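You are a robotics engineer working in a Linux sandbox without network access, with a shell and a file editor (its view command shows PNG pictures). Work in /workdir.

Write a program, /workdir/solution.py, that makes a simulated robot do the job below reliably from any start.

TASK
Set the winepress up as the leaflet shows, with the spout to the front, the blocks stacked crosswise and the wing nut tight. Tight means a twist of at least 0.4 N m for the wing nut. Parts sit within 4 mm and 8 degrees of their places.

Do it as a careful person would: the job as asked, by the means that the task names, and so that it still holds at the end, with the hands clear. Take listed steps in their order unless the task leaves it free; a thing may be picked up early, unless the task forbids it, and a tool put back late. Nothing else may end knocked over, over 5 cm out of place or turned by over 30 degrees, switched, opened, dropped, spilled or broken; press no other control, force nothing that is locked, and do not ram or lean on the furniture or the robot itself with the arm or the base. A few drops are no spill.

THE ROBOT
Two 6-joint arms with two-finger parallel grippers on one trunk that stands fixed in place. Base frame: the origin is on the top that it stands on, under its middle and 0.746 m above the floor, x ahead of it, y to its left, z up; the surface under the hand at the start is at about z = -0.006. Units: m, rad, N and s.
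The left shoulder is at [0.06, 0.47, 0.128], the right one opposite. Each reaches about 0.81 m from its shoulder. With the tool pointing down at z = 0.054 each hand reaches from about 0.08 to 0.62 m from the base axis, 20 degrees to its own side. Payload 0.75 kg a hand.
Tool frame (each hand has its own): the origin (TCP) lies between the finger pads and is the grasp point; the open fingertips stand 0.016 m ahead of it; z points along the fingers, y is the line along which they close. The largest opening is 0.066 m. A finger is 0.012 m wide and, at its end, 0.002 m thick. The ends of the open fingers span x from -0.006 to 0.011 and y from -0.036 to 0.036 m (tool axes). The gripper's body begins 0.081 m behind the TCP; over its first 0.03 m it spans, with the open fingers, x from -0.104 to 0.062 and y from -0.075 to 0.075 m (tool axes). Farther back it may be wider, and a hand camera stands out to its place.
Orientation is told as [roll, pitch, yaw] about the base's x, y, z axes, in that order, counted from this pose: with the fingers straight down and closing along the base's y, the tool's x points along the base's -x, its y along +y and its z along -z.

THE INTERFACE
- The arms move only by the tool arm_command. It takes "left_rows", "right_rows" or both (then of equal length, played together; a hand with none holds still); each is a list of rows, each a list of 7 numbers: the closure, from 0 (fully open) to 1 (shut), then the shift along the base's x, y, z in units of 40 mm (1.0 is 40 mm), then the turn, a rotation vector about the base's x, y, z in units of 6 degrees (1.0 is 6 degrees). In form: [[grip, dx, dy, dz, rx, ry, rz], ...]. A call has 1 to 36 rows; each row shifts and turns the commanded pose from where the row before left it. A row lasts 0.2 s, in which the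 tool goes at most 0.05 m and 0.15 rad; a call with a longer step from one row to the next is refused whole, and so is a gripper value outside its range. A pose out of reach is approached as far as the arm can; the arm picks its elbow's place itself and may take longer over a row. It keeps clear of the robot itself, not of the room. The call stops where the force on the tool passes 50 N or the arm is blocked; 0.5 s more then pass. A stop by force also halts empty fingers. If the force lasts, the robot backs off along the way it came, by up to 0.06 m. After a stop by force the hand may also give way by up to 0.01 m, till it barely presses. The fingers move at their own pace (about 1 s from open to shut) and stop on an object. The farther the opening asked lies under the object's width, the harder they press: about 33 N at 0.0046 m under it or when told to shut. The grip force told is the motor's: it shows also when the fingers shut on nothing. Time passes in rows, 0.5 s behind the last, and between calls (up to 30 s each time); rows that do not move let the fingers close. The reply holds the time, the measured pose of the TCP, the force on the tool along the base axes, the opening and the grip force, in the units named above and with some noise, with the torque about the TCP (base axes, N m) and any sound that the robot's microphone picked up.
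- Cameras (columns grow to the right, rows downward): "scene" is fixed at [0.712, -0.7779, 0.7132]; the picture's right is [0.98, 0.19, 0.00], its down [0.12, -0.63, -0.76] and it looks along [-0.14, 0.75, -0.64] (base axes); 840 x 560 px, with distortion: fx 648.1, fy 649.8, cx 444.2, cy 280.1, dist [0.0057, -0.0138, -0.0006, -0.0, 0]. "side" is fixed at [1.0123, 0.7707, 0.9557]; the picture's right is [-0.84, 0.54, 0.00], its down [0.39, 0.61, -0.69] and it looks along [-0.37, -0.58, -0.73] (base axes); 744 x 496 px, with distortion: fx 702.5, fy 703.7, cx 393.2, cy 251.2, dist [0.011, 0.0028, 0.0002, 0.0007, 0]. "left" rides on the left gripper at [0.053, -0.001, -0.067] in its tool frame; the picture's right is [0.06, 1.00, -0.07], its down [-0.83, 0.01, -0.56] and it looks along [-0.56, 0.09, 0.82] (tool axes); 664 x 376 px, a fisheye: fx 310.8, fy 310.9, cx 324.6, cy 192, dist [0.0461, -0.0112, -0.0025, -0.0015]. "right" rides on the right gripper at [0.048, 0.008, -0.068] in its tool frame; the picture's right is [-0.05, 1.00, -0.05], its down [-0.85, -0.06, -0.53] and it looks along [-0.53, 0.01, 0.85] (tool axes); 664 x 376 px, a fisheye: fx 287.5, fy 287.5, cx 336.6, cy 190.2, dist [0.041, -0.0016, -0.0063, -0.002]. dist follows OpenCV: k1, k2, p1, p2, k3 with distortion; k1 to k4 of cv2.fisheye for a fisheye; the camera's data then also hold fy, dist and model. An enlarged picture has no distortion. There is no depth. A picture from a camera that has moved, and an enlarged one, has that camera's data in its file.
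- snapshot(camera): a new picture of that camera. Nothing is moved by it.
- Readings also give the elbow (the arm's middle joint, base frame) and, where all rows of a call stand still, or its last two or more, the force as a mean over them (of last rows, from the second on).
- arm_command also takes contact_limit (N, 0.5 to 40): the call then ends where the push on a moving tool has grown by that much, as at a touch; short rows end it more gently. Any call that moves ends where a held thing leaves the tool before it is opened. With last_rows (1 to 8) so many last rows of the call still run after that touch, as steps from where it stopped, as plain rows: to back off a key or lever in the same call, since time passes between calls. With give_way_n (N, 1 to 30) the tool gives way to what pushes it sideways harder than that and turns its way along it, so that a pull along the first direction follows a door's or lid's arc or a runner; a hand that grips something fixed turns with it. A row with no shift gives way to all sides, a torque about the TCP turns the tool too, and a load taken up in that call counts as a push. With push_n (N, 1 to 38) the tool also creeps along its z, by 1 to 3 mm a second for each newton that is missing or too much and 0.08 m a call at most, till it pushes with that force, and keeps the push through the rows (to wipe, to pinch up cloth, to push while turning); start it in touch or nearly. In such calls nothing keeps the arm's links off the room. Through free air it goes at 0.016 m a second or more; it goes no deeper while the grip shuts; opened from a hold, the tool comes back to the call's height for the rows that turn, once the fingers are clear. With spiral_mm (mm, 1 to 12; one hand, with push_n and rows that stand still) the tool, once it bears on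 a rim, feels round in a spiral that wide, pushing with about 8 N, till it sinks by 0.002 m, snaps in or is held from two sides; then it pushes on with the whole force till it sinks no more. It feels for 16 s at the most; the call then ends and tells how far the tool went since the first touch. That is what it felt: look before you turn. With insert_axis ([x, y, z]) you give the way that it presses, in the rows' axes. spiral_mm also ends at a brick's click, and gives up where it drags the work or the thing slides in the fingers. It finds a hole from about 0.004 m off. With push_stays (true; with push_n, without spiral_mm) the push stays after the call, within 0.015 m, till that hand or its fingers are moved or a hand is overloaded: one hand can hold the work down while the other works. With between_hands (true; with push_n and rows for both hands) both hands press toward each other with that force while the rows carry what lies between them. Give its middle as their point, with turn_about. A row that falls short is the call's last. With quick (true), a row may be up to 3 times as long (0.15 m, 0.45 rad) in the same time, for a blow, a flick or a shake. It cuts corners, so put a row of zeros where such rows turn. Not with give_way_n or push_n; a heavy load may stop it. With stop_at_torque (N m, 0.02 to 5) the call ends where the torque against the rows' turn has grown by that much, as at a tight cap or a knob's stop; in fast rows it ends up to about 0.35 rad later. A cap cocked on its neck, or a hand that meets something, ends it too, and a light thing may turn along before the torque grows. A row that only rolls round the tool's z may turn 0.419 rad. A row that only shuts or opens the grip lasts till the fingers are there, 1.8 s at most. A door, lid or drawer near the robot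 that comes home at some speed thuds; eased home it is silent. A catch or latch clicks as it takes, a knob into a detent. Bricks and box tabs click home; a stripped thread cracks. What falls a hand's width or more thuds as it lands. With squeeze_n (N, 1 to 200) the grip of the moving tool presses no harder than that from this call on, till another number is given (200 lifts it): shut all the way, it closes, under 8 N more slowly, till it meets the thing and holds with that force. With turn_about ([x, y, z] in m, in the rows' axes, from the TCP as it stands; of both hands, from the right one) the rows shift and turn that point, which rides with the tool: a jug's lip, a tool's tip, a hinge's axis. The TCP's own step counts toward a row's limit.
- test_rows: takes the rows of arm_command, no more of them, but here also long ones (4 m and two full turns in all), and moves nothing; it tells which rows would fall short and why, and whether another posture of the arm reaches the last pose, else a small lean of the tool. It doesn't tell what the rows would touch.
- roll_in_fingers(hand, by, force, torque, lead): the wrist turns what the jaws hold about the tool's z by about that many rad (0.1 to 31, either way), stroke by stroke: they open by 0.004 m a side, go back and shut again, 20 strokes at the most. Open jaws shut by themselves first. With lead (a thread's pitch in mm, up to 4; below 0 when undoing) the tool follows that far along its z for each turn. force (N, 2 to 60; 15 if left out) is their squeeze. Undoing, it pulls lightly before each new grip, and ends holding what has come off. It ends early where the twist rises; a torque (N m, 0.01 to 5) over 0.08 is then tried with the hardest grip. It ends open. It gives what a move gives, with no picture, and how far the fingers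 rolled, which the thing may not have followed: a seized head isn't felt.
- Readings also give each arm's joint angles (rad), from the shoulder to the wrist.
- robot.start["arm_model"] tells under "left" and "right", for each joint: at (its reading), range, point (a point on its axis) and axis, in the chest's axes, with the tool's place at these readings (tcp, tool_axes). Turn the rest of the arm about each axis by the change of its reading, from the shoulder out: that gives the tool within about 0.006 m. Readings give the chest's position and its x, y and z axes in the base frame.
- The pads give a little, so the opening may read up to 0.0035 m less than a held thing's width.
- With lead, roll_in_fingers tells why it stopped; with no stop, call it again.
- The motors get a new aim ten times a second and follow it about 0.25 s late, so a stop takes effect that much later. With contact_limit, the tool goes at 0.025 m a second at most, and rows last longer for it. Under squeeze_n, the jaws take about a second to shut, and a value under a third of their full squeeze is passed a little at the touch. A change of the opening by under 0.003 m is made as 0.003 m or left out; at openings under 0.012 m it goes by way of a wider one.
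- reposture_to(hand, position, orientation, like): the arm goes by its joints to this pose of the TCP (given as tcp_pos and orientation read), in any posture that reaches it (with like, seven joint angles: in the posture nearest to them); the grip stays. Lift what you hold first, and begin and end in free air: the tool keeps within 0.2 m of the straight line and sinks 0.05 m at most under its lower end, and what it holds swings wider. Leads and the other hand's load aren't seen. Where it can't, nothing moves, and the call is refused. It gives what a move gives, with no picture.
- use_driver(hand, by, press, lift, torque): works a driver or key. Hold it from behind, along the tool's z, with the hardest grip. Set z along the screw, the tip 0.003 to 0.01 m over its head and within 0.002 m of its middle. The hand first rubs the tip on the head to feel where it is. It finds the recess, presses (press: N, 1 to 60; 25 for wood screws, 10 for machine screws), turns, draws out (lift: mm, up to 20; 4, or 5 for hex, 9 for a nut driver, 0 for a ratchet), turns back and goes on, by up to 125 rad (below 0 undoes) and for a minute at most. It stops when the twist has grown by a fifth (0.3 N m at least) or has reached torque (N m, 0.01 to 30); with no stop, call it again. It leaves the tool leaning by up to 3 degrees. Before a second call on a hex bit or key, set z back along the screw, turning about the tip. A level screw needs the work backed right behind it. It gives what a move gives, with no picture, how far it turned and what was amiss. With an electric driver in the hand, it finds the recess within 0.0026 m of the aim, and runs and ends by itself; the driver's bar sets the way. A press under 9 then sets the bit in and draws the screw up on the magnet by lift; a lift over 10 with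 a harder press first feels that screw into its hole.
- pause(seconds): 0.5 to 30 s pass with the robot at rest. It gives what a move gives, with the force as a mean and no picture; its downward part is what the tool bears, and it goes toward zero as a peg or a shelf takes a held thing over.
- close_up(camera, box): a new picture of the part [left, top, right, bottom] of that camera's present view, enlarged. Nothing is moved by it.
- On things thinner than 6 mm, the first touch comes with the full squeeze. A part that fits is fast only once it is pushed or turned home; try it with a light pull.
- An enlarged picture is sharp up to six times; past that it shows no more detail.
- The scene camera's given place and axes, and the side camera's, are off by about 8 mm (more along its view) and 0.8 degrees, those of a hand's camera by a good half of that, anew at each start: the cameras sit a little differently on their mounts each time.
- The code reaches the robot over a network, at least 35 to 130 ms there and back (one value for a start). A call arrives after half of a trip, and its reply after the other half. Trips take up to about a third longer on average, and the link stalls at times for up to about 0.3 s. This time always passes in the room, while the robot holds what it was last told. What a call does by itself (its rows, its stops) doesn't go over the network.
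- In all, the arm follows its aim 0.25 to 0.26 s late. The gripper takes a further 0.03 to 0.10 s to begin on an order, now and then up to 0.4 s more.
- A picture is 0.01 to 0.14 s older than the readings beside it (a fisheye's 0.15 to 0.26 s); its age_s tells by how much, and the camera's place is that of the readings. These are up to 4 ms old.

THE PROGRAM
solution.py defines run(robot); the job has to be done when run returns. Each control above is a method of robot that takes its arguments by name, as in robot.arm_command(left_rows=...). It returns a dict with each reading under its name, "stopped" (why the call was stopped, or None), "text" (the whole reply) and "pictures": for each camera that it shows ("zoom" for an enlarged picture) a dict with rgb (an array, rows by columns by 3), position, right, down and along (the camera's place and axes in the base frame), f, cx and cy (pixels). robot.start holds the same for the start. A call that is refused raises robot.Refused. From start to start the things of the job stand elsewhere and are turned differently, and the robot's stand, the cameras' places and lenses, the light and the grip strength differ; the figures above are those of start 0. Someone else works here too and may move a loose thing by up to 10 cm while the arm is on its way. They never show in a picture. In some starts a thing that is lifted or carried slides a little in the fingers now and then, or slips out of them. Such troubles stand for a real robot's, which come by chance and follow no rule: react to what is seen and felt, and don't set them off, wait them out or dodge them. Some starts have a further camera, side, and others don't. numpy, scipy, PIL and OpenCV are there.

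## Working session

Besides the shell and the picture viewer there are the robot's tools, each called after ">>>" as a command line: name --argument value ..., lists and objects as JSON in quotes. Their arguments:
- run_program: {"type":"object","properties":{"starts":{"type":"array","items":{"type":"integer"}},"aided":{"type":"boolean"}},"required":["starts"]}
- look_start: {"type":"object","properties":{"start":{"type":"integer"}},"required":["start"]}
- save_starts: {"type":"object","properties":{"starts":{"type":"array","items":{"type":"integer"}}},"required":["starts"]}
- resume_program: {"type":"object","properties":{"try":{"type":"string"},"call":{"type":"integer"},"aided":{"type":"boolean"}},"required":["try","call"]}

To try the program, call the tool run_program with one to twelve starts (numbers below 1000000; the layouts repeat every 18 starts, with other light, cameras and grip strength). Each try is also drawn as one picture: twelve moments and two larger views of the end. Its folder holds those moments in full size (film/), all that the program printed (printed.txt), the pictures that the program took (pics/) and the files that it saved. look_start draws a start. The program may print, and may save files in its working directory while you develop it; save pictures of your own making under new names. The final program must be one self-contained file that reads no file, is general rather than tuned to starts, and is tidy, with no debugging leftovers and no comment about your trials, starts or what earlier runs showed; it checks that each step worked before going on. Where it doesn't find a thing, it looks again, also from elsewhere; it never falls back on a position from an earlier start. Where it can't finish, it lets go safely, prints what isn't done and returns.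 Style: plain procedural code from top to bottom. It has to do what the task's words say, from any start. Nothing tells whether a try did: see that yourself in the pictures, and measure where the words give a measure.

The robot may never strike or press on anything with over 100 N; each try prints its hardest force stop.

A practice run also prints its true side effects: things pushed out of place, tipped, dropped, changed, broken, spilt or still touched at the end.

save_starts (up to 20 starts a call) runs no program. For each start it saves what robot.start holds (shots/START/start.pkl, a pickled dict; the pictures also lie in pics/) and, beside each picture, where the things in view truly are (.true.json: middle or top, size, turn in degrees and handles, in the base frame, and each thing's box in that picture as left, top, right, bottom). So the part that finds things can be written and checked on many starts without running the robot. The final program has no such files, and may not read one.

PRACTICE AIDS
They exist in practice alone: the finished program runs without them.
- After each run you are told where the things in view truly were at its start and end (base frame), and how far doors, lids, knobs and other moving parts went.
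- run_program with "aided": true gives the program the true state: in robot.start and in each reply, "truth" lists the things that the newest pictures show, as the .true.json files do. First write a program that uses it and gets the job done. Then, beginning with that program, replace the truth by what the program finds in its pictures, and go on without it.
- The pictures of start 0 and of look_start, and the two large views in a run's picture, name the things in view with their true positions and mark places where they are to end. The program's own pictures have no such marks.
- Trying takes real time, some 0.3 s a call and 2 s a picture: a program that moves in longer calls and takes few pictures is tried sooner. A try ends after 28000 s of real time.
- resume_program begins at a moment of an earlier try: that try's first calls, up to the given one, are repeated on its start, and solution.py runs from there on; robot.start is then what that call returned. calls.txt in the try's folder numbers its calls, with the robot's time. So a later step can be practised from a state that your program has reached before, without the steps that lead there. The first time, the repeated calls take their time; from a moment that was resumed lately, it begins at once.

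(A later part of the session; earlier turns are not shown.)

```bash
cd /workdir && export OMP_NUM_THREADS=1 OPENBLAS_NUM_THREADS=1 && cat > tmp/c139.py <<'E'
exec(open('dev/off.py').read())
restore('057_start139',518)
tree=cKDTree(np.vstack([apply(place(k),skin(k)) for k in stack()]))
for d in drives('057_start139'):
    if 320<d['c']<356 or 500<d['c']<533:
        c,r=body(d['h'],d['path'],.04); D=tree.query(c)[0]-r
        print(d['c'],d['h'],d['by'][-5:-2:2],len(d['path']),'clear %.0f'%(D.min()*1e3),tool(d['h'],d['q'])[:3,3],d['tau'])
for c in range(505,536):
    if os.path.exists('runs/057_start139/p%04d.pkl'%c):
        D=pickle.load(open('runs/057_start139/p%04d.pkl'%c,'rb')); print(c,D['view']['camera'],[(t['yaw'],t['tilt']) for t in D['truth'] if 'moon' in t['name']],D['state']['reply']['time'])
E
python3 tmp/c139.py
```

```text
322 right ['stand_by', 'travel'] 3 clear 263 [ 0.31 -0.16  0.3 ] [ 0.2  -2.51  1.7   0.09 -0.46  0.06]
326 left ['grasp', 'travel'] 34 clear 22 [0.54 0.22 0.09] [-0.49  1.93  0.7   0.1   0.29  0.07]
329 left ['settle', 'glide'] 4 clear 12 [0.56 0.22 0.05] [ 0.11  1.82  1.84  0.06 -0.45  0.02]
330 left ['settle', 'glide'] 1 clear 14 [0.56 0.22 0.05] [ 0.22 -3.31  0.95  0.15 -0.36  0.1 ]
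332 left ['settle', 'glide'] 3 clear 8 [0.57 0.22 0.05] [ 0.96  8.33  2.72  0.15 -0.23  0.09]
333 left ['settle', 'glide'] 2 clear 8 [0.57 0.22 0.05] [ 0.64  5.27  1.89 -0.02 -0.34 -0.02]
337 right ['stand_by', 'travel'] 3 clear 246 [ 0.34 -0.11  0.3 ] [ 0.43  1.29 -2.19  0.12  0.4   0.01]
340 left ['grasp', 'travel'] 4 clear 28 [0.55 0.22 0.1 ] [ 0.29  2.37 -1.76 -0.08  0.4   0.03]
345 left ['settle', 'glide'] 4 clear 33 [0.56 0.22 0.06] [ 0.16  2.08  1.82  0.16 -0.45  0.1 ]
347 left ['settle', 'glide'] 3 clear 31 [0.57 0.22 0.05] [ 0.47  8.24  6.17  0.23 -0.42 -0.09]
348 left ['settle', 'glide'] 2 clear 32 [0.57 0.22 0.05] [ 0.31  3.62  3.44  0.05 -0.4   0.02]
353 left ['grasp', 'travel'] 29 clear 28 [0.55 0.22 0.1 ] [-0.26 -4.11 -1.67  0.1   0.03  0.07]
501 left ['settle', 'glide'] 2 clear 23 [0.57 0.22 0.05] [ 0.75  7.32  0.69  0.18 -0.36  0.01]
502 left ['settle', 'glide'] 2 clear 23 [0.58 0.22 0.05] [ 0.71  5.38  1.95  0.01 -0.36  0.  ]
507 left ['grasp', 'travel'] 33 clear 30 [0.54 0.22 0.08] [-0.41 -3.7   1.62  0.15 -0.39  0.06]
510 left ['settle', 'glide'] 3 clear 21 [0.56 0.22 0.05] [ 0.14  1.88 -1.62  0.17 -0.42  0.13]
512 left ['settle', 'glide'] 2 clear 20 [0.57 0.22 0.04] [ 0.79  7.55  0.88  0.13 -0.27  0.07]
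513 left ['settle', 'glide'] 2 clear 20 [0.57 0.22 0.04] [ 0.55  4.81  1.52 -0.07 -0.13 -0.02]
517 right ['stand_by', 'travel'] 3 clear 265 [ 0.31 -0.16  0.3 ] [ 0.25 -2.45  1.67 -0.08 -0.44 -0.05]
520 left ['grasp', 'travel'] 32 clear 22 [0.54 0.22 0.08] [-0.4   1.64  0.64 -0.01 -0.43 -0.02]
523 left ['settle', 'glide'] 3 clear 16 [0.56 0.23 0.05] [ 0.1   2.03 -2.22  0.11 -0.39  0.08]
524 left ['settle', 'glide'] 1 clear 20 [0.56 0.23 0.05] [ 0.29  2.06 -2.3  -0.08  0.44 -0.03]
526 left ['settle', 'glide'] 3 clear 11 [0.57 0.22 0.05] [ 0.69  6.98  0.5   0.12 -0.32  0.04]
527 left ['settle', 'glide'] 2 clear 11 [0.57 0.22 0.05] [ 0.66  4.81  3.34  0.11 -0.3   0.07]
529 left ['stand_by', 'travel'] 14 clear 20 [0.33 0.21 0.31] [-0.27 -2.55  1.76 -0.11  0.31  0.01]
531 right ['stand_by', 'travel'] 3 clear 245 [ 0.34 -0.11  0.3 ] [-0.35  1.37 -2.18 -0.09  0.39 -0.06]
505 scene [(-20.0, 0), (160.0, 0)] 900.3
508 left [(-20.0, 0), (160.0, 0)] 914.5
511 left [(-20.0, 0), (160.0, 0)] 918.2
514 left [(-20.0, 0), (160.0, 0)] 921.8
515 right [(-20.0, 0), (160.0, 0)] 921.8
516 scene [(-20.0, 0), (160.0, 0)] 921.8
518 right [(-20.0, 0), (160.0, 0)] 927.6
521 left [(-20.0, 0), (160.0, 0)] 939.6
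525 left [(-20.0, 0), (160.0, 0)] 944.8
530 left [(-9.0, 0), (165.0, 0)] 955.1
532 right [(-9.0, 0), (165.0, 0)] 957.5
533 left [(-9.0, 0), (165.0, 0)] 957.5
534 right [(-9.0, 0), (165.0, 0)] 957.5
535 scene [(-9.0, 0), (165.0, 0)] 957.5
```

```bash
cd /workdir && export OMP_NUM_THREADS=1 OPENBLAS_NUM_THREADS=1 && cat > tmp/disc.py <<'E'
exec(open('dev/off.py').read())
from collections import defaultdict
M=defaultdict(list)
for dd in sorted(glob.glob('runs/04[2-9]_*')+glob.glob('runs/05*')):
    for f in sorted(glob.glob(dd+'/p00[0-3]*.pkl')):
        D=pickle.load(open(f,'rb'))
        if 'stand' in D['state']['belief']:
            if len(D['state']['tried'])==0:
                for k,v in D['state']['matches'].items():
                    if k in THINGS and k in D['state']['belief']: M[kind(k)].append(v)
            break
for k,v in M.items(): print(k,len(v),np.sort(v)[:8],np.median(v).round(2))
for r,cs in(('057_start139',(256,298)),('057_start157',(252,253))):
    for c in cs:
        if os.path.exists(f'runs/{r}/p{c:04d}.pkl'): restore(r,c); print(r,c,{k:round(v,2) for k,v in state['matches'].items() if k in BLOCKS})
E
python3 tmp/disc.py
```

```text
Traceback (most recent call last):
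  File "/workdir/tmp/disc.py", line 7, in <module>
    if 'stand' in D['state']['belief']:
                  ~^^^^^^^^^
KeyError: 'state'
```

```bash
cd /workdir && ls src && wc -l src/* && grep -n "def move_on" -A75 src/g_skills.py
```

```text
a_geometry.py
b_shapes.py
c_vision.py
e_motion.py
f_plan.py
g_search.py
g_skills.py
h_nut.py
z_run.py
   152 src/a_geometry.py
   314 src/b_shapes.py
   262 src/c_vision.py
   269 src/e_motion.py
   198 src/f_plan.py
   183 src/g_search.py
   435 src/g_skills.py
   242 src/h_nut.py
   186 src/z_run.py
  2241 total
343:def move_on(name, goals):
344-    """Takes a part one leg further toward one of these goals. Gives the hand, and the goal once the part is there."""
345-    cost, hand, grip, pose, goal = best_plan(name, goals)
346-    if cost > {"nut": 4, "block": 18}.get(kind(name), np.inf) + state["pushed"].count(name) and lies_apart(name) and aligns(name):
347-        return hand, None
348-    if hand is None:
349-        put_off(name)
350-        raise Trouble(f"no grip on the {kind(name)} leads to its place")
351-    state["tried"].append((hand, pose if held(hand) else place(name), grip))
352-    if not held(other(hand)):
353-        stand_by(other(hand), [raised(end @ grip, height) for end in (place(name), pose) for height in (0, 0.1, 0.2)])
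354-    if held(hand) != name:
355-        pick(name, hand, grip)
356-        return hand, None
357-    if goal is not None and norm(goal[:2, 3]) < 0.07:
358-        put_on(hand, goal)
359-    elif pose[2, 3] > 0.1:
360-        hold_out(hand, pose)
361-    else:
362-        put_down(hand, pose)
363-    return hand, goal
364-
365-
366-def aside(name, centre):
367-    """Free poses on the board that are well away from this point."""
368-    poses = free_poses(name, obstacles(name))
369-    poses = poses[norm(poses[:, :3, 3] - centre) > 0.18]
370-    if len(poses) == 0:
371-        raise Trouble(f"there is no free spot for the {kind(name)}")
372-    return poses
373-
374-
375-def move_aside(name, centre):
376-    if all(move_on(name, inverse(place("stand")) @ aside(name, centre))[1] is None for _ in range(6)):
377-        raise Trouble(f"the {kind(name)} does not get to a free spot")
378-
379-
380-def unseat(names):
381-    """These parts have to be set anew, and so has all that lies on them."""
382-    lowest = min([SEAT[state["seats"][name][0]] for name in names], default=np.inf)
383-    state["seats"] = {part: seat for part, seat in state["seats"].items() if part not in names and SEAT[seat[0]] <= lowest}
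384-
385-
386-def review(name, hand, step, goal):
387-    """Looks how a part has come to sit, and whether those beside and under it have stayed in their places."""
388-    ages = {part: list(SEAT).index(step) - list(SEAT).index(seated) + 0.4 for part, (seated, _) in state["seats"].items()}
389-    near = [part for part in ages if ages[part] < 2]
390-    views = views_of(name, hand, other(hand), "scene")
391-    matches = follow([name, *near], views)
392-    for part in sorted({name, *near, *stack()[2:]} & {"pan", "basket"}):
393-        check_turn(part, views)
394-    if matches.get(name, 0) >= GOOD_MATCH and sits_well(name, goal):
395-        state["seats"][name], state["tried"] = (step, goal), []
396-    gone = [part for part in near if part in BLOCKS and matches.get(part, 1) < POOR_MATCH]
397-    unseat(gone + [part for part in ages if not sits_well(part, state["seats"][part][1], ages[part])])
398-    if gone:
399-        forget(gone)
400-
401-
402-def misplaced():
403-    """Looks at the whole press. Gives the parts that are not within the bounds asked."""
404-    views = views_of("stand", *HANDS, "scene", radius=0.2)
405-    for name in state["seats"]:
406-        loosen([name], 0.001 * SLID)
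407-    follow([name for name in stack() if name in ("stand", "pan", *LOOSE_FITS)], views, JUMP * FLAT)
408-    check_turn("basket" if "basket" in stack() else "pan", views)
409-    return [name for name, (_, seat) in state["seats"].items() if name != "nut" and not sits(name, seat, 0.004, 8 * DEG)]
410-
411-
412-def advance(step):
413-    """Does the next leg of a step. What is in a hand or lies loose on the press comes first, then what lies nearest to it."""
414-    what, names = "block" if step in ("lower", "upper") else step, [name for name in known(PARTS) if name not in stack()]
415-    begun = [name for name in names if not lies_apart(name)]
416-    begun.sort(key=lambda name: (not carrier(name), -middle_of(name)[2]))
417-    names.sort(key=lambda name: (state["missed"].count(name), from_spindle(name)))
418-    name = next(iter(begun + [name for name in names if kind(name) == what]), None)
```

```bash
cd /workdir && grep -n "missed\|pushed\|SURE_MATCH" src/*.py; cat build.py; cat tmp/disc.py
```

```text
src/b_shapes.py:139:                 belief={}, holder={}, aim={}, seats={}, matches={}, placed=[], missed=[], tried=[], pushed=[], closure=dict.fromkeys(HANDS, 0.0))
src/g_search.py:8:SURE_MATCH = 0.42
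src/g_search.py:166:    if match > SURE_MATCH:
src/g_skills.py:121:    state["missed"].append(name)
src/g_skills.py:346:    if cost > {"nut": 4, "block": 18}.get(kind(name), np.inf) + state["pushed"].count(name) and lies_apart(name) and aligns(name):
src/g_skills.py:417:    names.sort(key=lambda name: (state["missed"].count(name), from_spindle(name)))
src/h_nut.py:114:    An end is pushed away where the arm reaches so far. Fingers that draw a wing near bear on its top, so that the nut
src/h_nut.py:144:    state["pushed"].append(name)
src/z_run.py:34:        discover(what, near + far, SURE_MATCH)
import sys,glob
code=''.join(open(f).read() for f in sorted(glob.glob('/workdir/src/*.py')))
open('/workdir/dev/sol.py','w').write(code)
if len(sys.argv)>1:
    open('/workdir/solution.py','w').write(code+''.join('\n'+(open(a).read() if a.endswith('.py') else a+'\n') for a in sys.argv[1:] if a!='final'))
exec(open('dev/off.py').read())
from collections import defaultdict
M=defaultdict(list)
for dd in sorted(glob.glob('runs/04[2-9]_*')+glob.glob('runs/05*')):
    for f in sorted(glob.glob(dd+'/p00[0-3]*.pkl')):
        D=pickle.load(open(f,'rb'))
        if 'stand' in D['state']['belief']:
            if len(D['state']['tried'])==0:
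                for k,v in D['state']['matches'].items():
                    if k in THINGS and k in D['state']['belief']: M[kind(k)].append(v)
            break
for k,v in M.items(): print(k,len(v),np.sort(v)[:8],np.median(v).round(2))
for r,cs in(('057_start139',(256,298)),('057_start157',(252,253))):
    for c in cs:
        if os.path.exists(f'runs/{r}/p{c:04d}.pkl'): restore(r,c); print(r,c,{k:round(v,2) for k,v in state['matches'].items() if k in BLOCKS})
```

```bash
cd /workdir && sed -n 105,200p src/g_skills.py; sed -n 410,435p src/g_skills.py; sed -n 140,183p src/g_search.py
```

```text
            break
    open_to(hand, FULL_OPENING)
    if norm(difference(pose, tool(hand))) > 0.04:
        travel(hand, pose)
        learn(picture(hand))


# ---------------------------------------------------------------- handling a part

def lies_apart(name):
    """Whether a thing is neither in a hand nor on the press."""
    return not carrier(name) and from_spindle(name) > 0.07


def put_off(name):
    """Has a thing that could not be taken looked for anew, and others of its kind taken first."""
    state["missed"].append(name)
    state["matches"][name] = 0
    if lies_apart(name):
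        del state["belief"][name]


def holds(hand, name):
    gap = reading(hand, "finger_gap")
    return gap > 0.0008 and any(abs(gap - width * scale()) < 0.0055 for width in WIDTHS[kind(name)])


def check_hold(hand, *cameras):
    """Makes sure that the part is still in the fingers, and looks how it sits there."""
    name = held(hand)
    if not holds(hand, name):
        raise Trouble(f"the {kind(name)} has slipped out of the fingers")
    loosen([name], [0.0007] * 3 + [0.02] * 3, apply(tool(hand), PAD))
    if not sees(name, hand, *cameras):
        loosen([name], [0.003] * 3 + [0.1] * 3, apply(tool(hand), PAD))
        if not sees(name, hand, other(hand), "scene"):
            raise Trouble(f"the {kind(name)} does not show in the fingers")


def grasp(name, hand, grip):
    """Looks at a thing from nearby and shuts the fingers on it."""
    start = backed_off(place(name) @ grip)
    roomy = least_room(hand, joints_for(hand, start)[None], FULL_OPENING, obstacles())[0] > 0.012
    open_to(hand, FULL_OPENING if roomy else opening_for(name))
    travel(hand, start)
    find_again(name, hand)
    open_to(hand, opening_for(name))
    settle(hand, poised(place(name) @ grip), 0.002, 0.004)
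    find_again(name, hand)
    settle(hand, place(name) @ grip, 0.0015)
    open_to(hand, 0)
    if not holds(hand, name):
        put_off(name)
        raise Trouble(f"the fingers did not close on the {kind(name)}")


def back_off(hand):
    """Draws the fingers away, as far as the arm's reach allows."""
    poses = nudged(tool(hand), np.array([[1], [0.7], [0.4]]) * difference(backed_off(tool(hand)), tool(hand)))
    glide(hand, poses[np.isfinite(strain(joints_for(hand, poses), spare=0)).argmax()])


def release(hand, name):
    """Takes the strain off the arm, opens the fingers just enough and draws them away."""
    drive(hand, [read_joints(hand)])
    open_to(hand, opening_for(name))
    back_off(hand)


def squared(hand):
    """The pose in the fingers of a part that was taken with a sideways lean, once the pads have turned it their way."""
    pose = state["belief"][held(hand)]
    return frame(PAD, turn(0.85 * pose[1, 2] * np.cross(Y, pose[:3, 2]))) @ frame(-PAD) @ pose


def pick(name, hand, grip):
    """Takes a part with this grip, from where it lies or from the other hand."""
    giver = carrier(name)
    grasp(name, hand, grip)
    hand_over(name, hand)
    loosen([name], [0.0015] * 3 + [0.03, 0.03, 0.08], apply(tool(hand), PAD))
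    if giver:
        release(giver, name)
    else:
        glide(hand, raised(tool(hand), 0.025), 0.006)
        if name in LOOSE_FITS:
            state["belief"][name] = squared(hand)
        weigh(hand)
    check_hold(hand)


def let_go(hand):
    name = held(hand)
    hand_over(name, None)
    release(hand, name)
    loosen([name], [0.0015] * 3 + [0.04] * 3)


def advance(step):
    """Does the next leg of a step. What is in a hand or lies loose on the press comes first, then what lies nearest to it."""
    what, names = "block" if step in ("lower", "upper") else step, [name for name in known(PARTS) if name not in stack()]
    begun = [name for name in names if not lies_apart(name)]
    begun.sort(key=lambda name: (not carrier(name), -middle_of(name)[2]))
    names.sort(key=lambda name: (state["missed"].count(name), from_spindle(name)))
    name = next(iter(begun + [name for name in names if kind(name) == what]), None)
    if name is None:
        raise Trouble(f"no {what} is to be found")
    goals = [goal for slot in vacant(step) for goal in slot if kind(name) == what and not overlaps(name, on_stand(goal), begun, 0.02)]
    if not goals:
        return move_aside(name, place("stand")[:3, 3])
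    hand, goal = move_on(name, goals)
    if goal is not None:
        review(name, hand, step, goal)


def fill(step):
    """Goes on until the places of this step, and of all before it, are taken."""
    for _ in range(30):
        if vacant(step):
            advance(next(earlier for earlier in SEAT if vacant(earlier)))


        ends, first, last = edge_pair(along, crosswise[(across > near) & (across < far)].mean(0), BOARD_SIZE[0])
        if sides + ends > best[0]:
            best = sides + ends, pose @ frame([(first + last) / 2, (near + far) / 2, 0]), [last - first, far - near] / BOARD_SIZE
    if best[0] > 1.2:
        enter("board", best[1])
        state["belief"]["size"] = np.r_[scale(), best[2], 1, 1, 1]


def find_leaflet(views):
    """Tries the outline of the leaflet's front at all places between the robot and the stand."""
    model, (x, _, z) = SHAPES["leaflet"], place("stand")[:3, 3]
    front = np.flatnonzero(np.minimum(model["face_a"][:, 1], model["face_b"][:, 1]) < -0.8)[::15]
    spots = frame([(a, b, z - 0.0115) for a in np.arange(0.05, x - 0.15, 0.008) for b in np.arange(-0.35, 0.35, 0.008)])
    poses = spots @ about(Z, np.arange(60, 121, 2) * DEG)[:, None]
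    scores = np.zeros(poses.shape[:2])
    for view in views:
        note(view["reply"])
        field = cv2.GaussianBlur(view["directions"], (0, 0), 2.5) - cv2.GaussianBlur(view["directions"], (0, 0), 9)
        for score, seen in zip(scores, inverse(place(eye(view["camera"]))) @ poses):
            pixels, normals = edge_pixels(view, apply(seen, model["points"][front]), model["along"][front] @ seen[0, :3, :3].T)
            score += ((sample(field, pixels) * doubled(normals)).sum(2) * in_picture(view, pixels)).sum(1)
    ranked, tried = poses.reshape(-1, 4, 4)[np.argsort(-scores.ravel())], []
    for _ in range(12):
        tried.append(trial("leaflet", ranked[0], views))
        ranked = ranked[norm(apply(ranked, skin("leaflet")[:5]) - apply(ranked[0], skin("leaflet")[:5])).max(1) > 0.025]
    match, fitted = max(tried, key=lambda found: found[0])
    if match > SURE_MATCH:
        enter("leaflet", fitted)


def paleness(view):
    """For each gap between the stand's legs, how much paler the rim is in its middle than beside it; nan if that doesn't show."""
    back, offsets, result = inverse(place(eye(view["camera"]))) @ place("stand"), np.arange(-44, 44, 0.5), []
    for middle in (270, 30, 150):
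        angles = (middle + offsets) * DEG
        rim = apply(back, swept(np.array([0.0595, 0.029]) * scale(), angles))
        square_on = (-unit(rim) * (swept((1, 0), angles) @ back[:3, :3].T)).sum(1)
        shows = (square_on > 0.25) & in_picture(view, project(view, rim)) & ~hidden(rim, screens(view["camera"]))
        red, green, _ = sample(view["rgb"].astype(np.float32), project(view, rim[None]))[0].T
        within, beside = [(green / (red + 1))[shows & part] for part in (np.abs(offsets) < 12, np.abs(offsets) > 24)]
        result.append(np.median(within) / np.median(beside) if len(within) > 28 and len(beside) > 15 else np.nan)
    return result
```

```bash
cd /workdir && sed -n 1,186p src/z_run.py; sed -n 100,175p src/h_nut.py
```

```text
# ---------------------------------------------------------------- the job

# For each round of looking: how far ahead and how far to its own side each hand goes.
OVERVIEWS = (((0.39, 0.17), (0.39, 0.42)), ((0.42, 0.29), (0.41, 0.54)), ((0.31, 0.13), (0.33, 0.35)))
JOB = {"pan": "the pan", "basket": "the basket", "moon": "the half moons", "lower": "the lower blocks",
       "upper": "the upper blocks", "plate": "the plate", "nut": "the wing nut"}


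def overviews(spots):
    """Pictures of the board from above, taken by the free hands."""
    views = []
    for hand in HANDS:
        for ahead, aside in spots:
            pose = frame((ahead, np.sign(SHOULDER[hand][1]) * aside, 0.28)) @ pointing(0, 4 * DEG)
            joints = joints_for(hand, pose)
            if not held(hand) and np.isfinite(strain(joints, 0)) and arms_apart(hand, joints[None], read_joints(other(hand))) > 0.05:
                travel(hand, pose)
                open_to(hand, FULL_OPENING)
                views.append(picture(hand))
    return views


def find_things(near, far):
    """Finds what is missing. The things that show best from far serve to tell where the near pictures were taken."""
    present, first = state["reply"], not known(["stand"])
    for what in ("stand", "basket", "pan", "block") if first else ():
        discover(what, far, 0.55)
    for view in near:
        note(view["reply"])
        learn(view)
    for name in known(PARTS) if first else ():
        del state["belief"][name]
    for what in SEARCHES:
        discover(what, near + far, SURE_MATCH)
    note(present)


def survey():
    """Looks over the table, from other places each round, until all things are found."""
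    for spots in OVERVIEWS:
        if len(known()) == len(THINGS):
            return
        near = overviews(spots)
        far = list(filter(None, [picture("scene", np.array([0.5, aside, 0.02]), 0.22) for aside in (-0.3, 0, 0.3)]))
        find_things(near, far)
        if known(["stand"]) and len(known(THINGS[:2])) < 2:
            views = [picture("scene")] + near
            for hand in HANDS:
                stand_by(hand, [tool(other(hand))])
                views.append(picture(hand))
            present = state["reply"]
            find_board(views[1:] + far)
            find_leaflet(views)
            note(present)
    for name in THINGS[2::-1]:
        if not known([name]):
            raise Trouble(f"the {name} is not to be found")


def find_front():
    """Turns the stand's axes so that the FRONT label lies along -y. Where two gaps have no label, it is in the third."""
    seen = [np.full(3, np.nan)]
    for swing in (0, 15, 30):
        for hand in HANDS:
            stand_by(hand, [tool(other(hand))], swing * DEG)
        views = filter(None, [picture(camera, middle_of("stand"), 0.12) for camera in (*HANDS, "scene")])
        views = [view for view in views if learn(view).get("stand", 0) >= GOOD_MATCH]
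        check_places(HANDS[0])
        check_turn("stand", views)
        seen += [paleness(view) for view in views]
        pale = np.ma.median(np.ma.masked_invalid(seen), 0).filled(1.35)
        if pale.max() - np.median(pale) > 0.12:
            state["belief"]["stand"] = place("stand") @ about(Z, pale.argmax() * 120 * DEG)
            return
    raise Trouble("the stand's front does not show")


def way_down(name):
    """How far a part is over whatever is below it. The spindle does not stop it."""
    foot = apply(place("stand"), skin("stand")[norm(skin("stand")[:, :2]) > 0.008])
    tree, way = cKDTree(np.vstack([obstacles(name, "stand").data, foot])), 0.0
    while clearance(apply(raised(place(name), -way), skin(name)), tree, 0.003).min() > 0.0015:
        way += 0.0015
    return way


def let_fall(name):
    """Supposes that a part which has left the fingers lies on whatever was below it."""
    hand_over(name, None)
    state["belief"][name] = raised(place(name), -way_down(name))
    loosen([name], JUMP, middle_of(name))


def set_down(hand):
    """Lowers the held part to whatever is below it, and lets go."""
    glide(hand, raised(tool(hand), -way_down(held(hand))), 0.005)
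    let_go(hand)


def adopt(name, hand):
    """Leaves a part be that has gone down the spindle to its place by itself."""
    for slot in vacant(name) if name == next(filter(vacant, SEAT), None) else ():
        for goal in [goal for goal in slot if sits_well(name, goal)][:1]:
            review(name, hand, name, goal)


def recover():
    """After a mishap: shuns the last grip, frees the hands, and finds what is no longer where it was."""
    state["tried"] += state["tried"][-1:]
    for hand in HANDS:
        name = held(hand)
        if name and not holds(hand, name):
            let_fall(name)
        elif name and way_off(name) > 0.015 and too_heavy(hand, tool(hand)):
            set_down(hand)
        elif name:
            continue
        if state["closure"][hand] == 1:
            open_to(hand, reading(hand, "finger_gap") + 0.012)
        if least_room(hand, read_joints(hand)[None], FULL_OPENING, obstacles())[0] < 0.006:
            back_off(hand)
        if name and sees(name, hand, other(hand), "scene"):
            adopt(name, hand)
        elif name:
            del state["belief"][name]
    survey()
    if state["seats"] and "nut" not in stack():
        unseat(misplaced())


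def attempt(step, *arguments):
    """Does a step. After a mishap it puts things in order and tries again, a few times."""
    for count in range(10):
        try:
            if count:
                recover()
            return step(*arguments)
        except (Trouble, state["robot"].Refused) as trouble:
            reason = str(trouble)
            print(f"Mishap: {reason}.")
    raise Trouble(reason)


def withdraw():
    """Puts away what is still in a hand, or failing that sets it straight down, and parks both hands."""
    for hand in filter(held, HANDS):
        try:
            move_aside(held(hand), place("stand")[:3, 3])
        except Trouble:
            for holder in filter(held, HANDS):
                set_down(holder)
    for hand in HANDS if known(["stand"]) else ():
        stand_by(hand, [tool(other(hand))])


def left_undone(torque):
    """What is not as the leaflet shows."""
    if state["seats"]:
        for name in misplaced():
            del state["seats"][name]
    return [f"{what} in place" for step, what in JOB.items() if vacant(step)] + ([] if torque > TIGHT else ["the wing nut tight"])


def run(robot):
    begin(robot)
    for hand in HANDS:
        fit(prepared(state["lenses"][hand], hand), fingers(hand))
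    torque = 0.0
    try:
        attempt(survey)
        attempt(slide_between_arms)
        attempt(make_room)
        attempt(find_front)
        for step, what in JOB.items():
            attempt(fill, step)
            if vacant(step):
                raise Trouble(f"{what} will not sit right")
        torque = attempt(tighten)
    except Trouble as trouble:
        print(f"Giving up: {trouble}.")
    try:
        attempt(withdraw)
    except Trouble as trouble:
        print(f"The hands are not clear: {trouble}.")
    undone = left_undone(torque)
    print(f"Not done: {', '.join(undone)}." if undone else f"The winepress is set up, and its wing nut took {torque:.2f} N m.")


def crank(name, hand, stance, angles):
    """Sets the shut fingertips down beside a part's end, leads them through these azimuths and takes them away."""
    open_to(hand, 0)
    glide(hand, cranking(name, stance, angles, HOP)[0])
    settle(hand, cranking(name, stance, angles)[0], 0.004, 0.003)
    drive(hand, joints_for(hand, cranking(name, stance, np.r_[angles[1:], angles[-2:-6:-1]])))
    back_off(hand)


def pushes_round(name, hand, off):
    """The cost, stance and azimuths of each way to push a lying part round by this angle, or failing that by a share of it.

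    An end is pushed away where the arm reaches so far. Fingers that draw a wing near bear on its top, so that the nut
    pivots on its rim: it turns farther than they go, and may tip.
    """
    far, tree, ways = bearing(hand, place(name)[:3, 3]), obstacles(name), []
    for turning, drawn, rest in product((off, off - np.sign(off) * np.pi), (False, True), (0, 0.75)):
        short = max(rest, 0.4 * (drawn and name == "nut")) * abs(turning)
        arc = np.linspace(abs(turning) + (42 if name == "nut" else 52) * DEG, 17 * DEG + short, int(abs(turning) / (8 * DEG)) + 5)
        angles = far + np.pi * drawn + np.sign(turning) * arc
        for tilt, more in np.array([(25, 0), (33, 0), (41, 0), (48, 0), (46, 6), (50, 6), (53, 6), (56, 7), (59, 7)]) * DEG:
            joints = joints_for(hand, cranking(name, (far, tilt, more), angles))
            if np.isfinite(strain(joints, 0.5)).all():
                cost = (strain(joints, 0.5) + 3 * crowding(hand, joints, 0, tree)).max() + (tilt + more) / (40 * DEG)
                ways += [(cost + abs(turning) * (1 + 3 * drawn) + 20 * rest, (far, tilt, more), angles)] if cost < 6 else []
    return ways


def aligns(name):
    """Pushes the lying nut or a block round until it points at the nearer shoulder. Tells whether there was a need and a way."""
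    hand = min(HANDS, key=lambda hand: norm(place(name)[:3, 3] - SHOULDER[hand]))
    off = wrapped(heading(place(name)) - bearing(hand, place(name)[:3, 3]), np.pi)
    ways = pushes_round(name, hand, off) if abs(off) > 25 * DEG else []
    if not ways:
        return False
    _, stance, angles = min(ways, key=lambda way: way[0])
    stand_by(other(hand), cranking(name, stance, angles))
    open_to(hand, FULL_OPENING)
    travel(hand, backed_off(cranking(name, stance, angles)[0]))
    find_again(name, hand)
    crank(name, hand, stance, angles)
    open_to(hand, FULL_OPENING)
    state["pushed"].append(name)
    views = views_of(name, hand, "scene")
    del state["belief"][name]
    find_things(views[:1], views[1:])
    survey()
    return True


def over_nut(hand, roll, swing=0.0, back=0.0):
    """The tool astride the nut's hub, as upright as its reach allows.

    It is rolled clockwise about its own axis, swung clockwise about the spindle and drawn back by so much.
    """
    centre, tilts = place("nut")[:3, 3] + 0.025 * scale() * Z, np.arange(60) * DEG
    poses = frame(centre) @ pointing(bearing(hand, centre) - swing, tilts) @ frame(-back * Z)
    return poses[(strain(joints_for(hand, poses), 0.6) + 100 * tilts).argmin()] @ about(Z, roll) @ frame(-0.002 * X)


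def sees_nut(hand, *further):
    """Whether the nut has turned with the fingers. It also learns whether the press has."""
    loosen(["nut"], [0.0002, 0.0002, 0.0002, 0.004, 0.004, 0.1])
    loosen(stack(), [0.001, 0.001, 0, 0.002, 0.002, 0.03])
    return follow(["stand"], views_of("stand", hand, *further, radius=0.2)).get("nut", 0) >= GOOD_MATCH


def nut_gap():
    """How far the nut is seen to be over the plate."""
    return difference(place("nut"), place("plate"))[2] - 0.023 * scale()


def spin(hand):
    """Pushes one wing of the free nut away from the arm, by half a turn at most and not quite down to the plate."""
```

```bash
cd /workdir && export OMP_NUM_THREADS=1 OPENBLAS_NUM_THREADS=1 && sed -i "s/if 'stand' in D\['state'\]\['belief'\]:/if 'state' in D and 'matches' in D['state'] and 'tried' in D['state'] and 'stand' in D['state']['belief']:/" tmp/disc.py && timeout 300 python3 tmp/disc.py
```

```text
stand 84 [0.5  0.53 0.58 0.59 0.62 0.62 0.62 0.62] 0.72
basket 84 [0.64 0.65 0.66 0.66 0.66 0.66 0.67 0.67] 0.71
pan 84 [0.5  0.5  0.5  0.52 0.52 0.52 0.52 0.52] 0.57
block 336 [0.67 0.67 0.68 0.68 0.69 0.69 0.69 0.69] 0.78
plate 84 [0.59 0.61 0.61 0.62 0.64 0.65 0.66 0.66] 0.71
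nut 84 [0.54 0.62 0.64 0.64 0.64 0.64 0.64 0.65] 0.68
moon 168 [0.53 0.54 0.54 0.55 0.57 0.57 0.58 0.58] 0.68
057_start139 256 {'block 1': np.float64(0.57), 'block 2': np.float64(0.21), 'block 3': np.float64(0.76), 'block 4': np.float64(0.82)}
057_start139 298 {'block 2': np.float64(0.12), 'block 3': np.float64(0.81), 'block 4': np.float64(0.78), 'block 1': np.float64(0.51)}
057_start157 252 {'block 1': np.float64(0.81), 'block 2': np.float64(0.8), 'block 3': np.float64(0.55), 'block 4': np.float64(0.21)}
```

```bash
cd /workdir && sed -n 1,118p src/g_search.py
```

```text
# ---------------------------------------------------------------- finding things

SEARCHED = np.array([[0.15, -0.7], [0.8, 0.7]])
# For each kind: the turn after which it looks alike, the step of the turns to try, and a match that leaves no doubt.
SEARCHES = {"stand": (120, 12, 0.65), "basket": (180, 12, 0.6), "pan": (360, 12, 0.48), "plate": (1, 1, 0.6),
            "block": (180, 6, 0.7), "nut": (180, 10, 0.58), "moon": (360, 10, 0.62)}
CELL = 0.0025
SURE_MATCH = 0.42


def seen_from_above(view, height):
    """A picture's edge directions as they would lie on a level plane at this height, over the searched area."""
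    y, x = np.meshgrid(*[np.arange(*SEARCHED[:, axis], CELL) for axis in (1, 0)], indexing="ij")
    points = apply(inverse(place(eye(view["camera"]))), np.dstack([x, y, np.full(x.shape, height)]))
    pixels = project(view, points)
    inside = (in_picture(view, pixels) & (points[..., 2] > 0.02)).astype(np.uint8)
    smooth = cv2.GaussianBlur(view["rgb"], (0, 0), 0.3 * CELL * view["f"] / np.median(norm(points[::9, ::9])))
    directions = prepared({"rgb": sample(smooth, pixels)}, None)["directions"] * cv2.erode(inside, np.ones((5, 5)))[..., None]
    return cv2.GaussianBlur(directions, (0, 0), 0.7) - 0.7 * cv2.GaussianBlur(directions, (0, 0), 5)


def board_level():
    """The height of the board: that of the stand's feet, or till they are found a board's thickness over the table."""
    return place("stand")[2, 3] if known(["stand"]) else 0.006


def candidates(view, name):
    """The upright poses at which the top edges of a thing agree best with a picture, with their scores."""
    note(view["reply"])
    model, ground = SHAPES[kind(name)], board_level()
    on_top = model["sharp"] & (np.abs(model["along"][:, 2]) < 0.7) & (np.maximum(model["face_a"][:, 2], model["face_b"][:, 2]) > 0.7)
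    points, along = model["points"][on_top] * factors(name), model["along"][on_top]
    layers, reach = np.round(points[:, 2] / 0.008), int(norm(points[:, :2]).max() / CELL) + 2
    fields = {layer: cv2.split(seen_from_above(view, ground + points[layers == layer, 2].mean())) for layer in np.unique(layers)}
    turns, scores = about(Z, np.arange(0, *SEARCHES[kind(name)][:2]) * DEG), []
    for turned in turns:
        cells = np.round(apply(turned, points)[:, 1::-1] / CELL).astype(int) + reach
        wanted, score = doubled(unit(np.cross(apply(turned, along), Z))) / len(points), 0
        for layer, channels in fields.items():
            template = np.zeros((2 * reach + 1, 2 * reach + 1, 2), np.float32)
            np.add.at(template, tuple(cells[layers == layer].T), wanted[layers == layer])
            score += sum(cv2.filter2D(field, -1, part, borderType=cv2.BORDER_CONSTANT) for field, part in zip(channels, cv2.split(template)))
        scores.append(score)
    best = np.max(scores, 0)
    peaks = np.nonzero((best == cv2.dilate(best, np.ones((5, 5)))) & (best > 0.08))
    poses = frame(np.c_[SEARCHED[0] + CELL * np.c_[peaks[::-1]], np.full(len(peaks[0]), ground)]) @ turns[np.argmax(scores, 0)[peaks]]
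    probes = apply(inverse(place(eye(view["camera"]))) @ poses, skin(name)[:12])
    possible = (hidden(probes.reshape(-1, 3), screens(view["camera"])).reshape(-1, 12).mean(1) < 0.45) & ~overlaps(name, poses)
    return [(score, pose, view) for score, pose in zip(best[peaks][possible], poses[possible])]


def overlaps(name, poses, things=THINGS[2:], share=0.15):
    """For each pose, whether a thing would cover the same ground there as another one of these, with more than a share of it."""
    taken = np.vstack([-X] + [apply(place(thing), skin(thing)) for thing in known(things) if thing != name and not carrier(thing)])
    return np.isfinite(cKDTree(taken[:, :2]).query(apply(poses, skin(name)[:100])[..., :2], distance_upper_bound=0.0015)[0]).mean(-1) > share


def enter(name, pose):
    """Starts a thing's entry at a pose that was found in pictures which have been fitted to the stand."""
    assume(name, pose, np.array([0.009, 0.009, 0, 0, 0, 0.05]) * (name == "stand"))
    tied = np.eye(len(state["doubt"]))
    tied[entry(name)] = np.linalg.solve(influence(name)[:, entry(name)], influence("stand"))
    state["doubt"] = tied @ state["doubt"] @ tied.T


def suppose(name, pose, views):
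    """Starts a thing at a pose and fits it to these pictures in their order. Gives how well it matches on average."""
    enter(name, pose)
    swing = 0.007 / norm(skin(name)[:, :2]).max()
    tilt, matches = swing if name in PARTS else 0.002, []
    loosen([name], np.array([0.008, 0.008, 0.006, tilt, tilt, swing]), middle_of(name))
    for view in views:
        note(view["reply"])
        matches += fit(view, [name]).values()
        if np.mean(matches or [0]) < GOOD_MATCH:
            return 0.0
    return np.mean(matches)


def trial(name, pose, views):
    """How well a thing would match if it started at this pose, and where it would come to lie. Nothing is learned."""
    before = saved()
    result = suppose(name, pose, views), place(name)
    state.update(before)
    return result


def best_turned(name, pose, views, margin=0.0):
    """The turn of a round thing at which its legs, handles, wings or spout agree best. It has to beat the given one by a margin.

    A turn at which they would hardly show counts as a middling match.
    """
    period, stride, _ = SEARCHES[name]
    poses = pose @ about(Z, wrapped(np.arange(0, period, stride / 2), period) * DEG)
    totals = np.zeros((len(poses), 2))
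    for view in views:
        note(view["reply"])
        totals += [agreement(view, name, turned) for turned in poses]
    agreeing, showing = (totals + np.array([0.25, 1]) * (0.3 * totals.max() + 1)).T
    return poses[(agreeing / showing + margin * (np.arange(len(poses)) == 0)).argmax()]


def discover(what, views, sure):
    """Finds those missing things of a kind that match at least this well in these pictures, level with the board by preference."""
    if what != "stand" and not known(["stand"]):
        return
    missing, tried = [name for name in THINGS if kind(name) == what and not known([name])], []
    ranked = sorted((found for view in views for name in missing[:1] for found in candidates(view, name)), key=lambda found: -found[0])
    for _, pose, view in ranked[:8 + 6 * len(missing)]:
        if not any(match > SEARCHES[what][2] and norm(difference(pose, fitted)[:2]) < 0.008 for match, fitted, _ in tried):
            in_order = sorted(views, key=lambda further: further is not view)
            match, fitted = trial(missing[0], pose, in_order)
            if match:
                match, fitted = trial(missing[0], best_turned(what, fitted, views) if what in ("stand", "basket", "pan") else fitted, in_order)
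            tried.append((match, fitted, in_order))
    for match, fitted, in_order in sorted(tried, key=lambda found: 10 * abs(found[1][2, 3] - board_level()) - found[0]):
        if missing and match > sure and not overlaps(what, fitted):
            name = missing.pop(0)
```

```bash
cd /workdir && python3 - <<'EOF'
p='src/g_skills.py'
s=open(p).read()
old='''    if cost > {"nut": 4, "block": 18}.get(kind(name), np.inf) + state["pushed"].count(name) and lies_apart(name) and aligns(name):
        return hand, None
'''
new='''    awkward = cost > 4 + state["pushed"].count(name) if name == "nut" else hand is None and name in BLOCKS and name in state["missed"]
    if awkward and lies_apart(name) and aligns(name):
        return hand, None
'''
assert old in s
s=s.replace(old,new)
old='''        pick(name, hand, grip)
        return hand, None
    if goal is not None and norm'''
new='''        state["missed"].append(name)
        pick(name, hand, grip)
        state["missed"].remove(name)
        return hand, None
    if goal is not None and norm'''
assert old in s
s=s.replace(old,new)
open(p,'w').write(s)
EOF
grep -n "def saved" -A8 src/*.py; grep -n "def best_plan" -A50 src/f_plan.py; sed -n 128,145p src/b_shapes.py; cat tmp/fuzz.py
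```

```text
src/b_shapes.py:160:def saved():
src/b_shapes.py-161-    """What it takes to come back to the present belief."""
src/b_shapes.py-162-    return {"belief": dict(state["belief"]), "doubt": state["doubt"].copy(), "reply": state["reply"]}
src/b_shapes.py-163-
src/b_shapes.py-164-
src/b_shapes.py-165-def scale():
src/b_shapes.py-166-    return state["belief"]["size"][0]
src/b_shapes.py-167-
src/b_shapes.py-168-
174:def best_plan(name, goals):
175-    direct = plan(name, goals, False)
176-    return direct if direct[0] < 2.6 else plan(name, goals, True)
177-
178-
179-def places(step):
180-    """The places that the leaflet shows for a step, in the stand's axes: for each one, the poses that are alike.
181-
182-    The blocks are set a degree short of theirs, since the tightening nut turns them along.
183-    """
184-    def poses(x, y, *turns, short=0):
185-        return [about(Z, short) @ frame(np.array([x, y, SEAT[step]]) * scale()) @ about(Z, degrees * DEG) for degrees in turns]
186-    if step == "pan":
187-        return [poses(0, 0, 0)]
188-    if step == "basket":
189-        return [poses(0, 0, 0, 180)]
190-    if step == "moon":
191-        return [poses(0, 0, 0), poses(0, 0, 180)]
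192-    if step == "lower":
193-        return [poses(0, y, 0, 180, short=DEG) for y in (0.022, -0.022)]
194-    if step == "upper":
195-        return [poses(x, 0, 90, 270, short=DEG) for x in (0.022, -0.022)]
196-    return [poses(0, 0, *range(0, 360, 15))]
197-
198-
    return state["reply"][hand]


def camera_pose(picture):
    axes = np.array([picture["right"], picture["down"], picture["along"]]).T
    return frame(picture["position"], Rotation.from_matrix(axes).as_matrix())


def begin(robot):
    count = 6 * len(ENTRIES)
    state.update(robot=robot, reply=robot.start, lenses=robot.start["pictures"], doubt=np.zeros((count, count)), mass=dict(MASS),
                 belief={}, holder={}, aim={}, seats={}, matches={}, placed=[], missed=[], tried=[], pushed=[], closure=dict.fromkeys(HANDS, 0.0))
    assume("size", np.array([0.97, 1, 1, 1, 1, 1]), [0.03, 0.03, 0.03, 0, 0, 0])
    for camera, picture in state["lenses"].items():
        if camera in HANDS:
            mount = inverse(read_pose(camera)) @ camera_pose(picture)
            assume(f"camera {camera}", mount, [0.003, 0.003, 0.006] + [0.006] * 3, mount[:3, :3])
            assume(f"joints {camera}", np.zeros(6), [0.015, 0.015, 0.02, 0.04, 0.04, 0.04])
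_so=start_of; MV={}
def skin_at(k,p): return apply(p,SHAPES[kind(k)]['skin'][:1500]*MV['s'])
def clear_of(T,k,p,gap): return cKDTree(np.vstack([skin_at(j,T[j][0]) for j in T if j not in(k,'board')])[:,:2]).query(skin_at(k,p)[:,:2])[0].min()>gap
def start_of(n):
    st,T,s=_so(n%18); R=MV['R']=np.random.default_rng(n); MV['s']=s
    off=frame([*R.normal(0,.008,2),0])
    for k in T: T[k]=(off@T[k][0],0)
    for k in THINGS[2:]:
        for _ in range(30):
            c=apply(T[k][0],SHAPES[kind(k)]['skin'].mean(0))*[1,1,0]
            p=frame([*R.normal(0,.006,2),0])@frame(c)@about(Z,R.normal(0,.15) if k in BLOCKS else R.uniform(-3.2,3.2))@frame(-c)@T[k][0]
            if clear_of(T,k,p,.012): T[k]=(p,0); break
    MV['who']=R.choice(['stand','pan','basket','moon','block','plate','nut','none']); OUT.append(MV['who'])
    return st,T,s
_g2=grasp
def grasp(n,h,g):
    if kind(n)==MV['who'] and not carrier(n):
        MV['who']=None; R=MV['R']; cur={k:(place(k),0) for k in known(THINGS[1:])}
        for _ in range(200):
            a=R.uniform(0,6.3); d=R.uniform(.04,.1); p=frame([d*np.cos(a),d*np.sin(a),0])@place(n)
            if clear_of(cur,n,p,.015) and (n!='stand' or over_board(skin_at(n,p)).all()) and min(norm((p[:3,3]-SHOULDER[x])[:2]) for x in HANDS)<.72: break
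        else: p=place(n)
        OUT.append('MOVED %s %s'%(n,(p[:2,3]-place(n)[:2,3]))); state['belief'][n]=p; T[n]=(p,0); raise Trouble('moved')
    _g2(n,h,g)
_fake=fake
def fake(n):
    try: _fake(n)
    except Exception:
        import traceback; _print(n,'CRASH',*OUT,traceback.format_exc()[-600:],flush=True)
```

```bash
cd /workdir && export OMP_NUM_THREADS=1 OPENBLAS_NUM_THREADS=1 && sed -n 140,173p src/f_plan.py; (PATCH=tmp/fuzz.py timeout 550 python3 dev/fake.py 13 > tmp/f13.txt 2>&1 &) ; sleep 6; PATCH=tmp/fuzz.py timeout 540 python3 dev/fake.py 33 > tmp/f33.txt 2>&1; sleep 5; cut -c1-1500 tmp/f13.txt tmp/f33.txt
```

```text
    poses, group = np.concatenate(groups), np.repeat(range(len(groups)), [len(members) for members in groups])
    starts, arrived, aloft = group == 0, group == 1, (group == 2) | (group == 0) & bool(holder)
    tools, spare = poses[:, None] @ level, np.ones((len(level), 1))
    tools[starts] = [place(name) @ grips(name, lean)[0] for lean in leans]
    if holder:
        tools[:, 0], grip_costs[0], spare[0] = holding(holder, poses), 0, 0.4
    rise, mass = max(hover_height(name, goals[0]), 0.025), state["mass"][kind(name)]
    costs = strains(tools, 0, mass, spare)
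    costs[arrived] = strains(tools[arrived], rise, mass, spare)
    costs[aloft] += np.where(on_own_side(tools[aloft], spare[:, 0]), 0, np.inf)
    costs[starts] += (leans[:, None, None] / 0.25) ** 2
    costs += np.choose(group, [0, 0, 0.8, 1.3 + 1.5 * norm(poses[:, :2, 3] - poses[0, :2, 3])])[:, None, None] + grip_costs / 2
    stale, checked = np.zeros(costs.shape), np.zeros(costs.shape, bool)
    for hand, pose, grip in state["tried"]:
        stale[:, HANDS.index(hand)] += 1.5 * likeness(poses, pose)[:, None] * likeness(tools, pose @ grip)
    costs += np.minimum(stale, 8)
    if holder:
        kept = 0, HANDS.index(holder), 0
        costs[kept[:2] if norm(middle_of(name) - skin(name).mean(0) * Z - MEETING_POINT) < 0.02 else 0] = np.inf
        costs[kept], checked[kept] = 0, True
    while True:
        stops, total = cheapest_way(costs, starts, arrived, aloft)
        if not stops:
            return np.inf, None, None, None, None
        if all(checked[stop] for stop in stops):
            (at, hand, grip), to = stops[0], stops[1][0]
            return total[stops[0]], HANDS[hand], inverse(poses[at]) @ tools[at, grip], poses[to], goals[to - len(leans)] if arrived[to] else None
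        for at, hand, grip in [stop for stop in stops if not checked[stop]]:
            likely = np.argsort(np.where(checked[at, hand], np.inf, total[at, hand]))[:12]
            batch = np.unique([grip, *likely[np.isfinite(total[at, hand, likely]) & ~checked[at, hand, likely]]])
            costs[at, hand, batch] += grip_crowding(name, poses[at], HANDS[hand], tools[at, batch], rise if arrived[at] else 0.025, tree)
            checked[at, hand, batch] = True


13 (inf) (inf) (12.1) stR61 paR45 >L45 baL52 (4.2) moR15 (4.2) ~ moR61 moR46 >L52 blL37 (inf) [Mishap: no grip on the block leads to its place.] blL52 >R61 blL37 (inf) point blL45 MOVED plate [-0.04  0.04] [Mishap: moved.] plL61 nuR52 OK 273 moves 74s
33 stL52 paR45 baL45 moR45 (5.7) moR18 ~ moR52 blL27 blL27 blL52 >R45 blL52 >R45 plL37 (inf) point nuR52 OK 261 moves 70s
```

```bash
cd /workdir && export OMP_NUM_THREADS=1 OPENBLAS_NUM_THREADS=1 && cp -r src tmp/src_bak15 && python3 build.py final && python3 tmp/unused.py; cp solution.py tmp/final_v3.py; wc solution.py; grep -n "truth\|pickle\|open(\|imwrite\|hooks" solution.py; python3 -c "import ast;ast.parse(open('solution.py').read())"; awk 'length>150' solution.py | wc -l; cat dev/jtext.py; pgrep -a python
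```

```text
unused top: ['run']
find_leaflet unused ['score'] undefined []
146
['            print(f"Mishap: {reason}.")', '        print(f"Giving up: {trouble}.")', '        print(f"The hands are not clear: {trouble}.")', '    print(f"Not done: {\', \'.join(undone)}." if undone else f"The winepress is set up, and its wing nut took {torque:.2f} N m.")']
['def trial(name, pose, views):', 'match, fitted = trial(missing[0], pose, in_order)', 'match, fitted = trial(missing[0], best_turned(what, fitted, views) if what in ("stand", "basket", "pan") else fitted, in_order)', 'tried.append(trial("leaflet", ranked[0], views))']
  2244  13849 108928 solution.py
0
# jtext.py FILE: lines "start: x y z yaw; ..." in the order stand pan basket moon moon block*4 plate nut
import sys,json,glob
src=open('/workdir/dev/judge.py').read().split("if __name__")[0]; exec(src)
NAMES=['winepress stand','juice pan','pulp basket']+['half moon board']*2+['press block']*4+['pressure plate','wing nut']
def scale_of(n):
    for f in glob.glob(f'/workdir/shots/{n%18}/pics/*.true.json'):
        for t in json.load(open(f))['things']:
            if t['name']=='winepress stand': return t['size'][2]/.2145
for line in open(sys.argv[1]):
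    n,rest=line.split(':'); v=[list(map(float,p.split())) for p in rest.split(';')]
    s=scale_of(int(n)); print(n,f'{s:.3f}',judge([dict(name=a,centre=b[:3],yaw=b[3],tilt=0) for a,b in zip(NAMES,v)],s))
```

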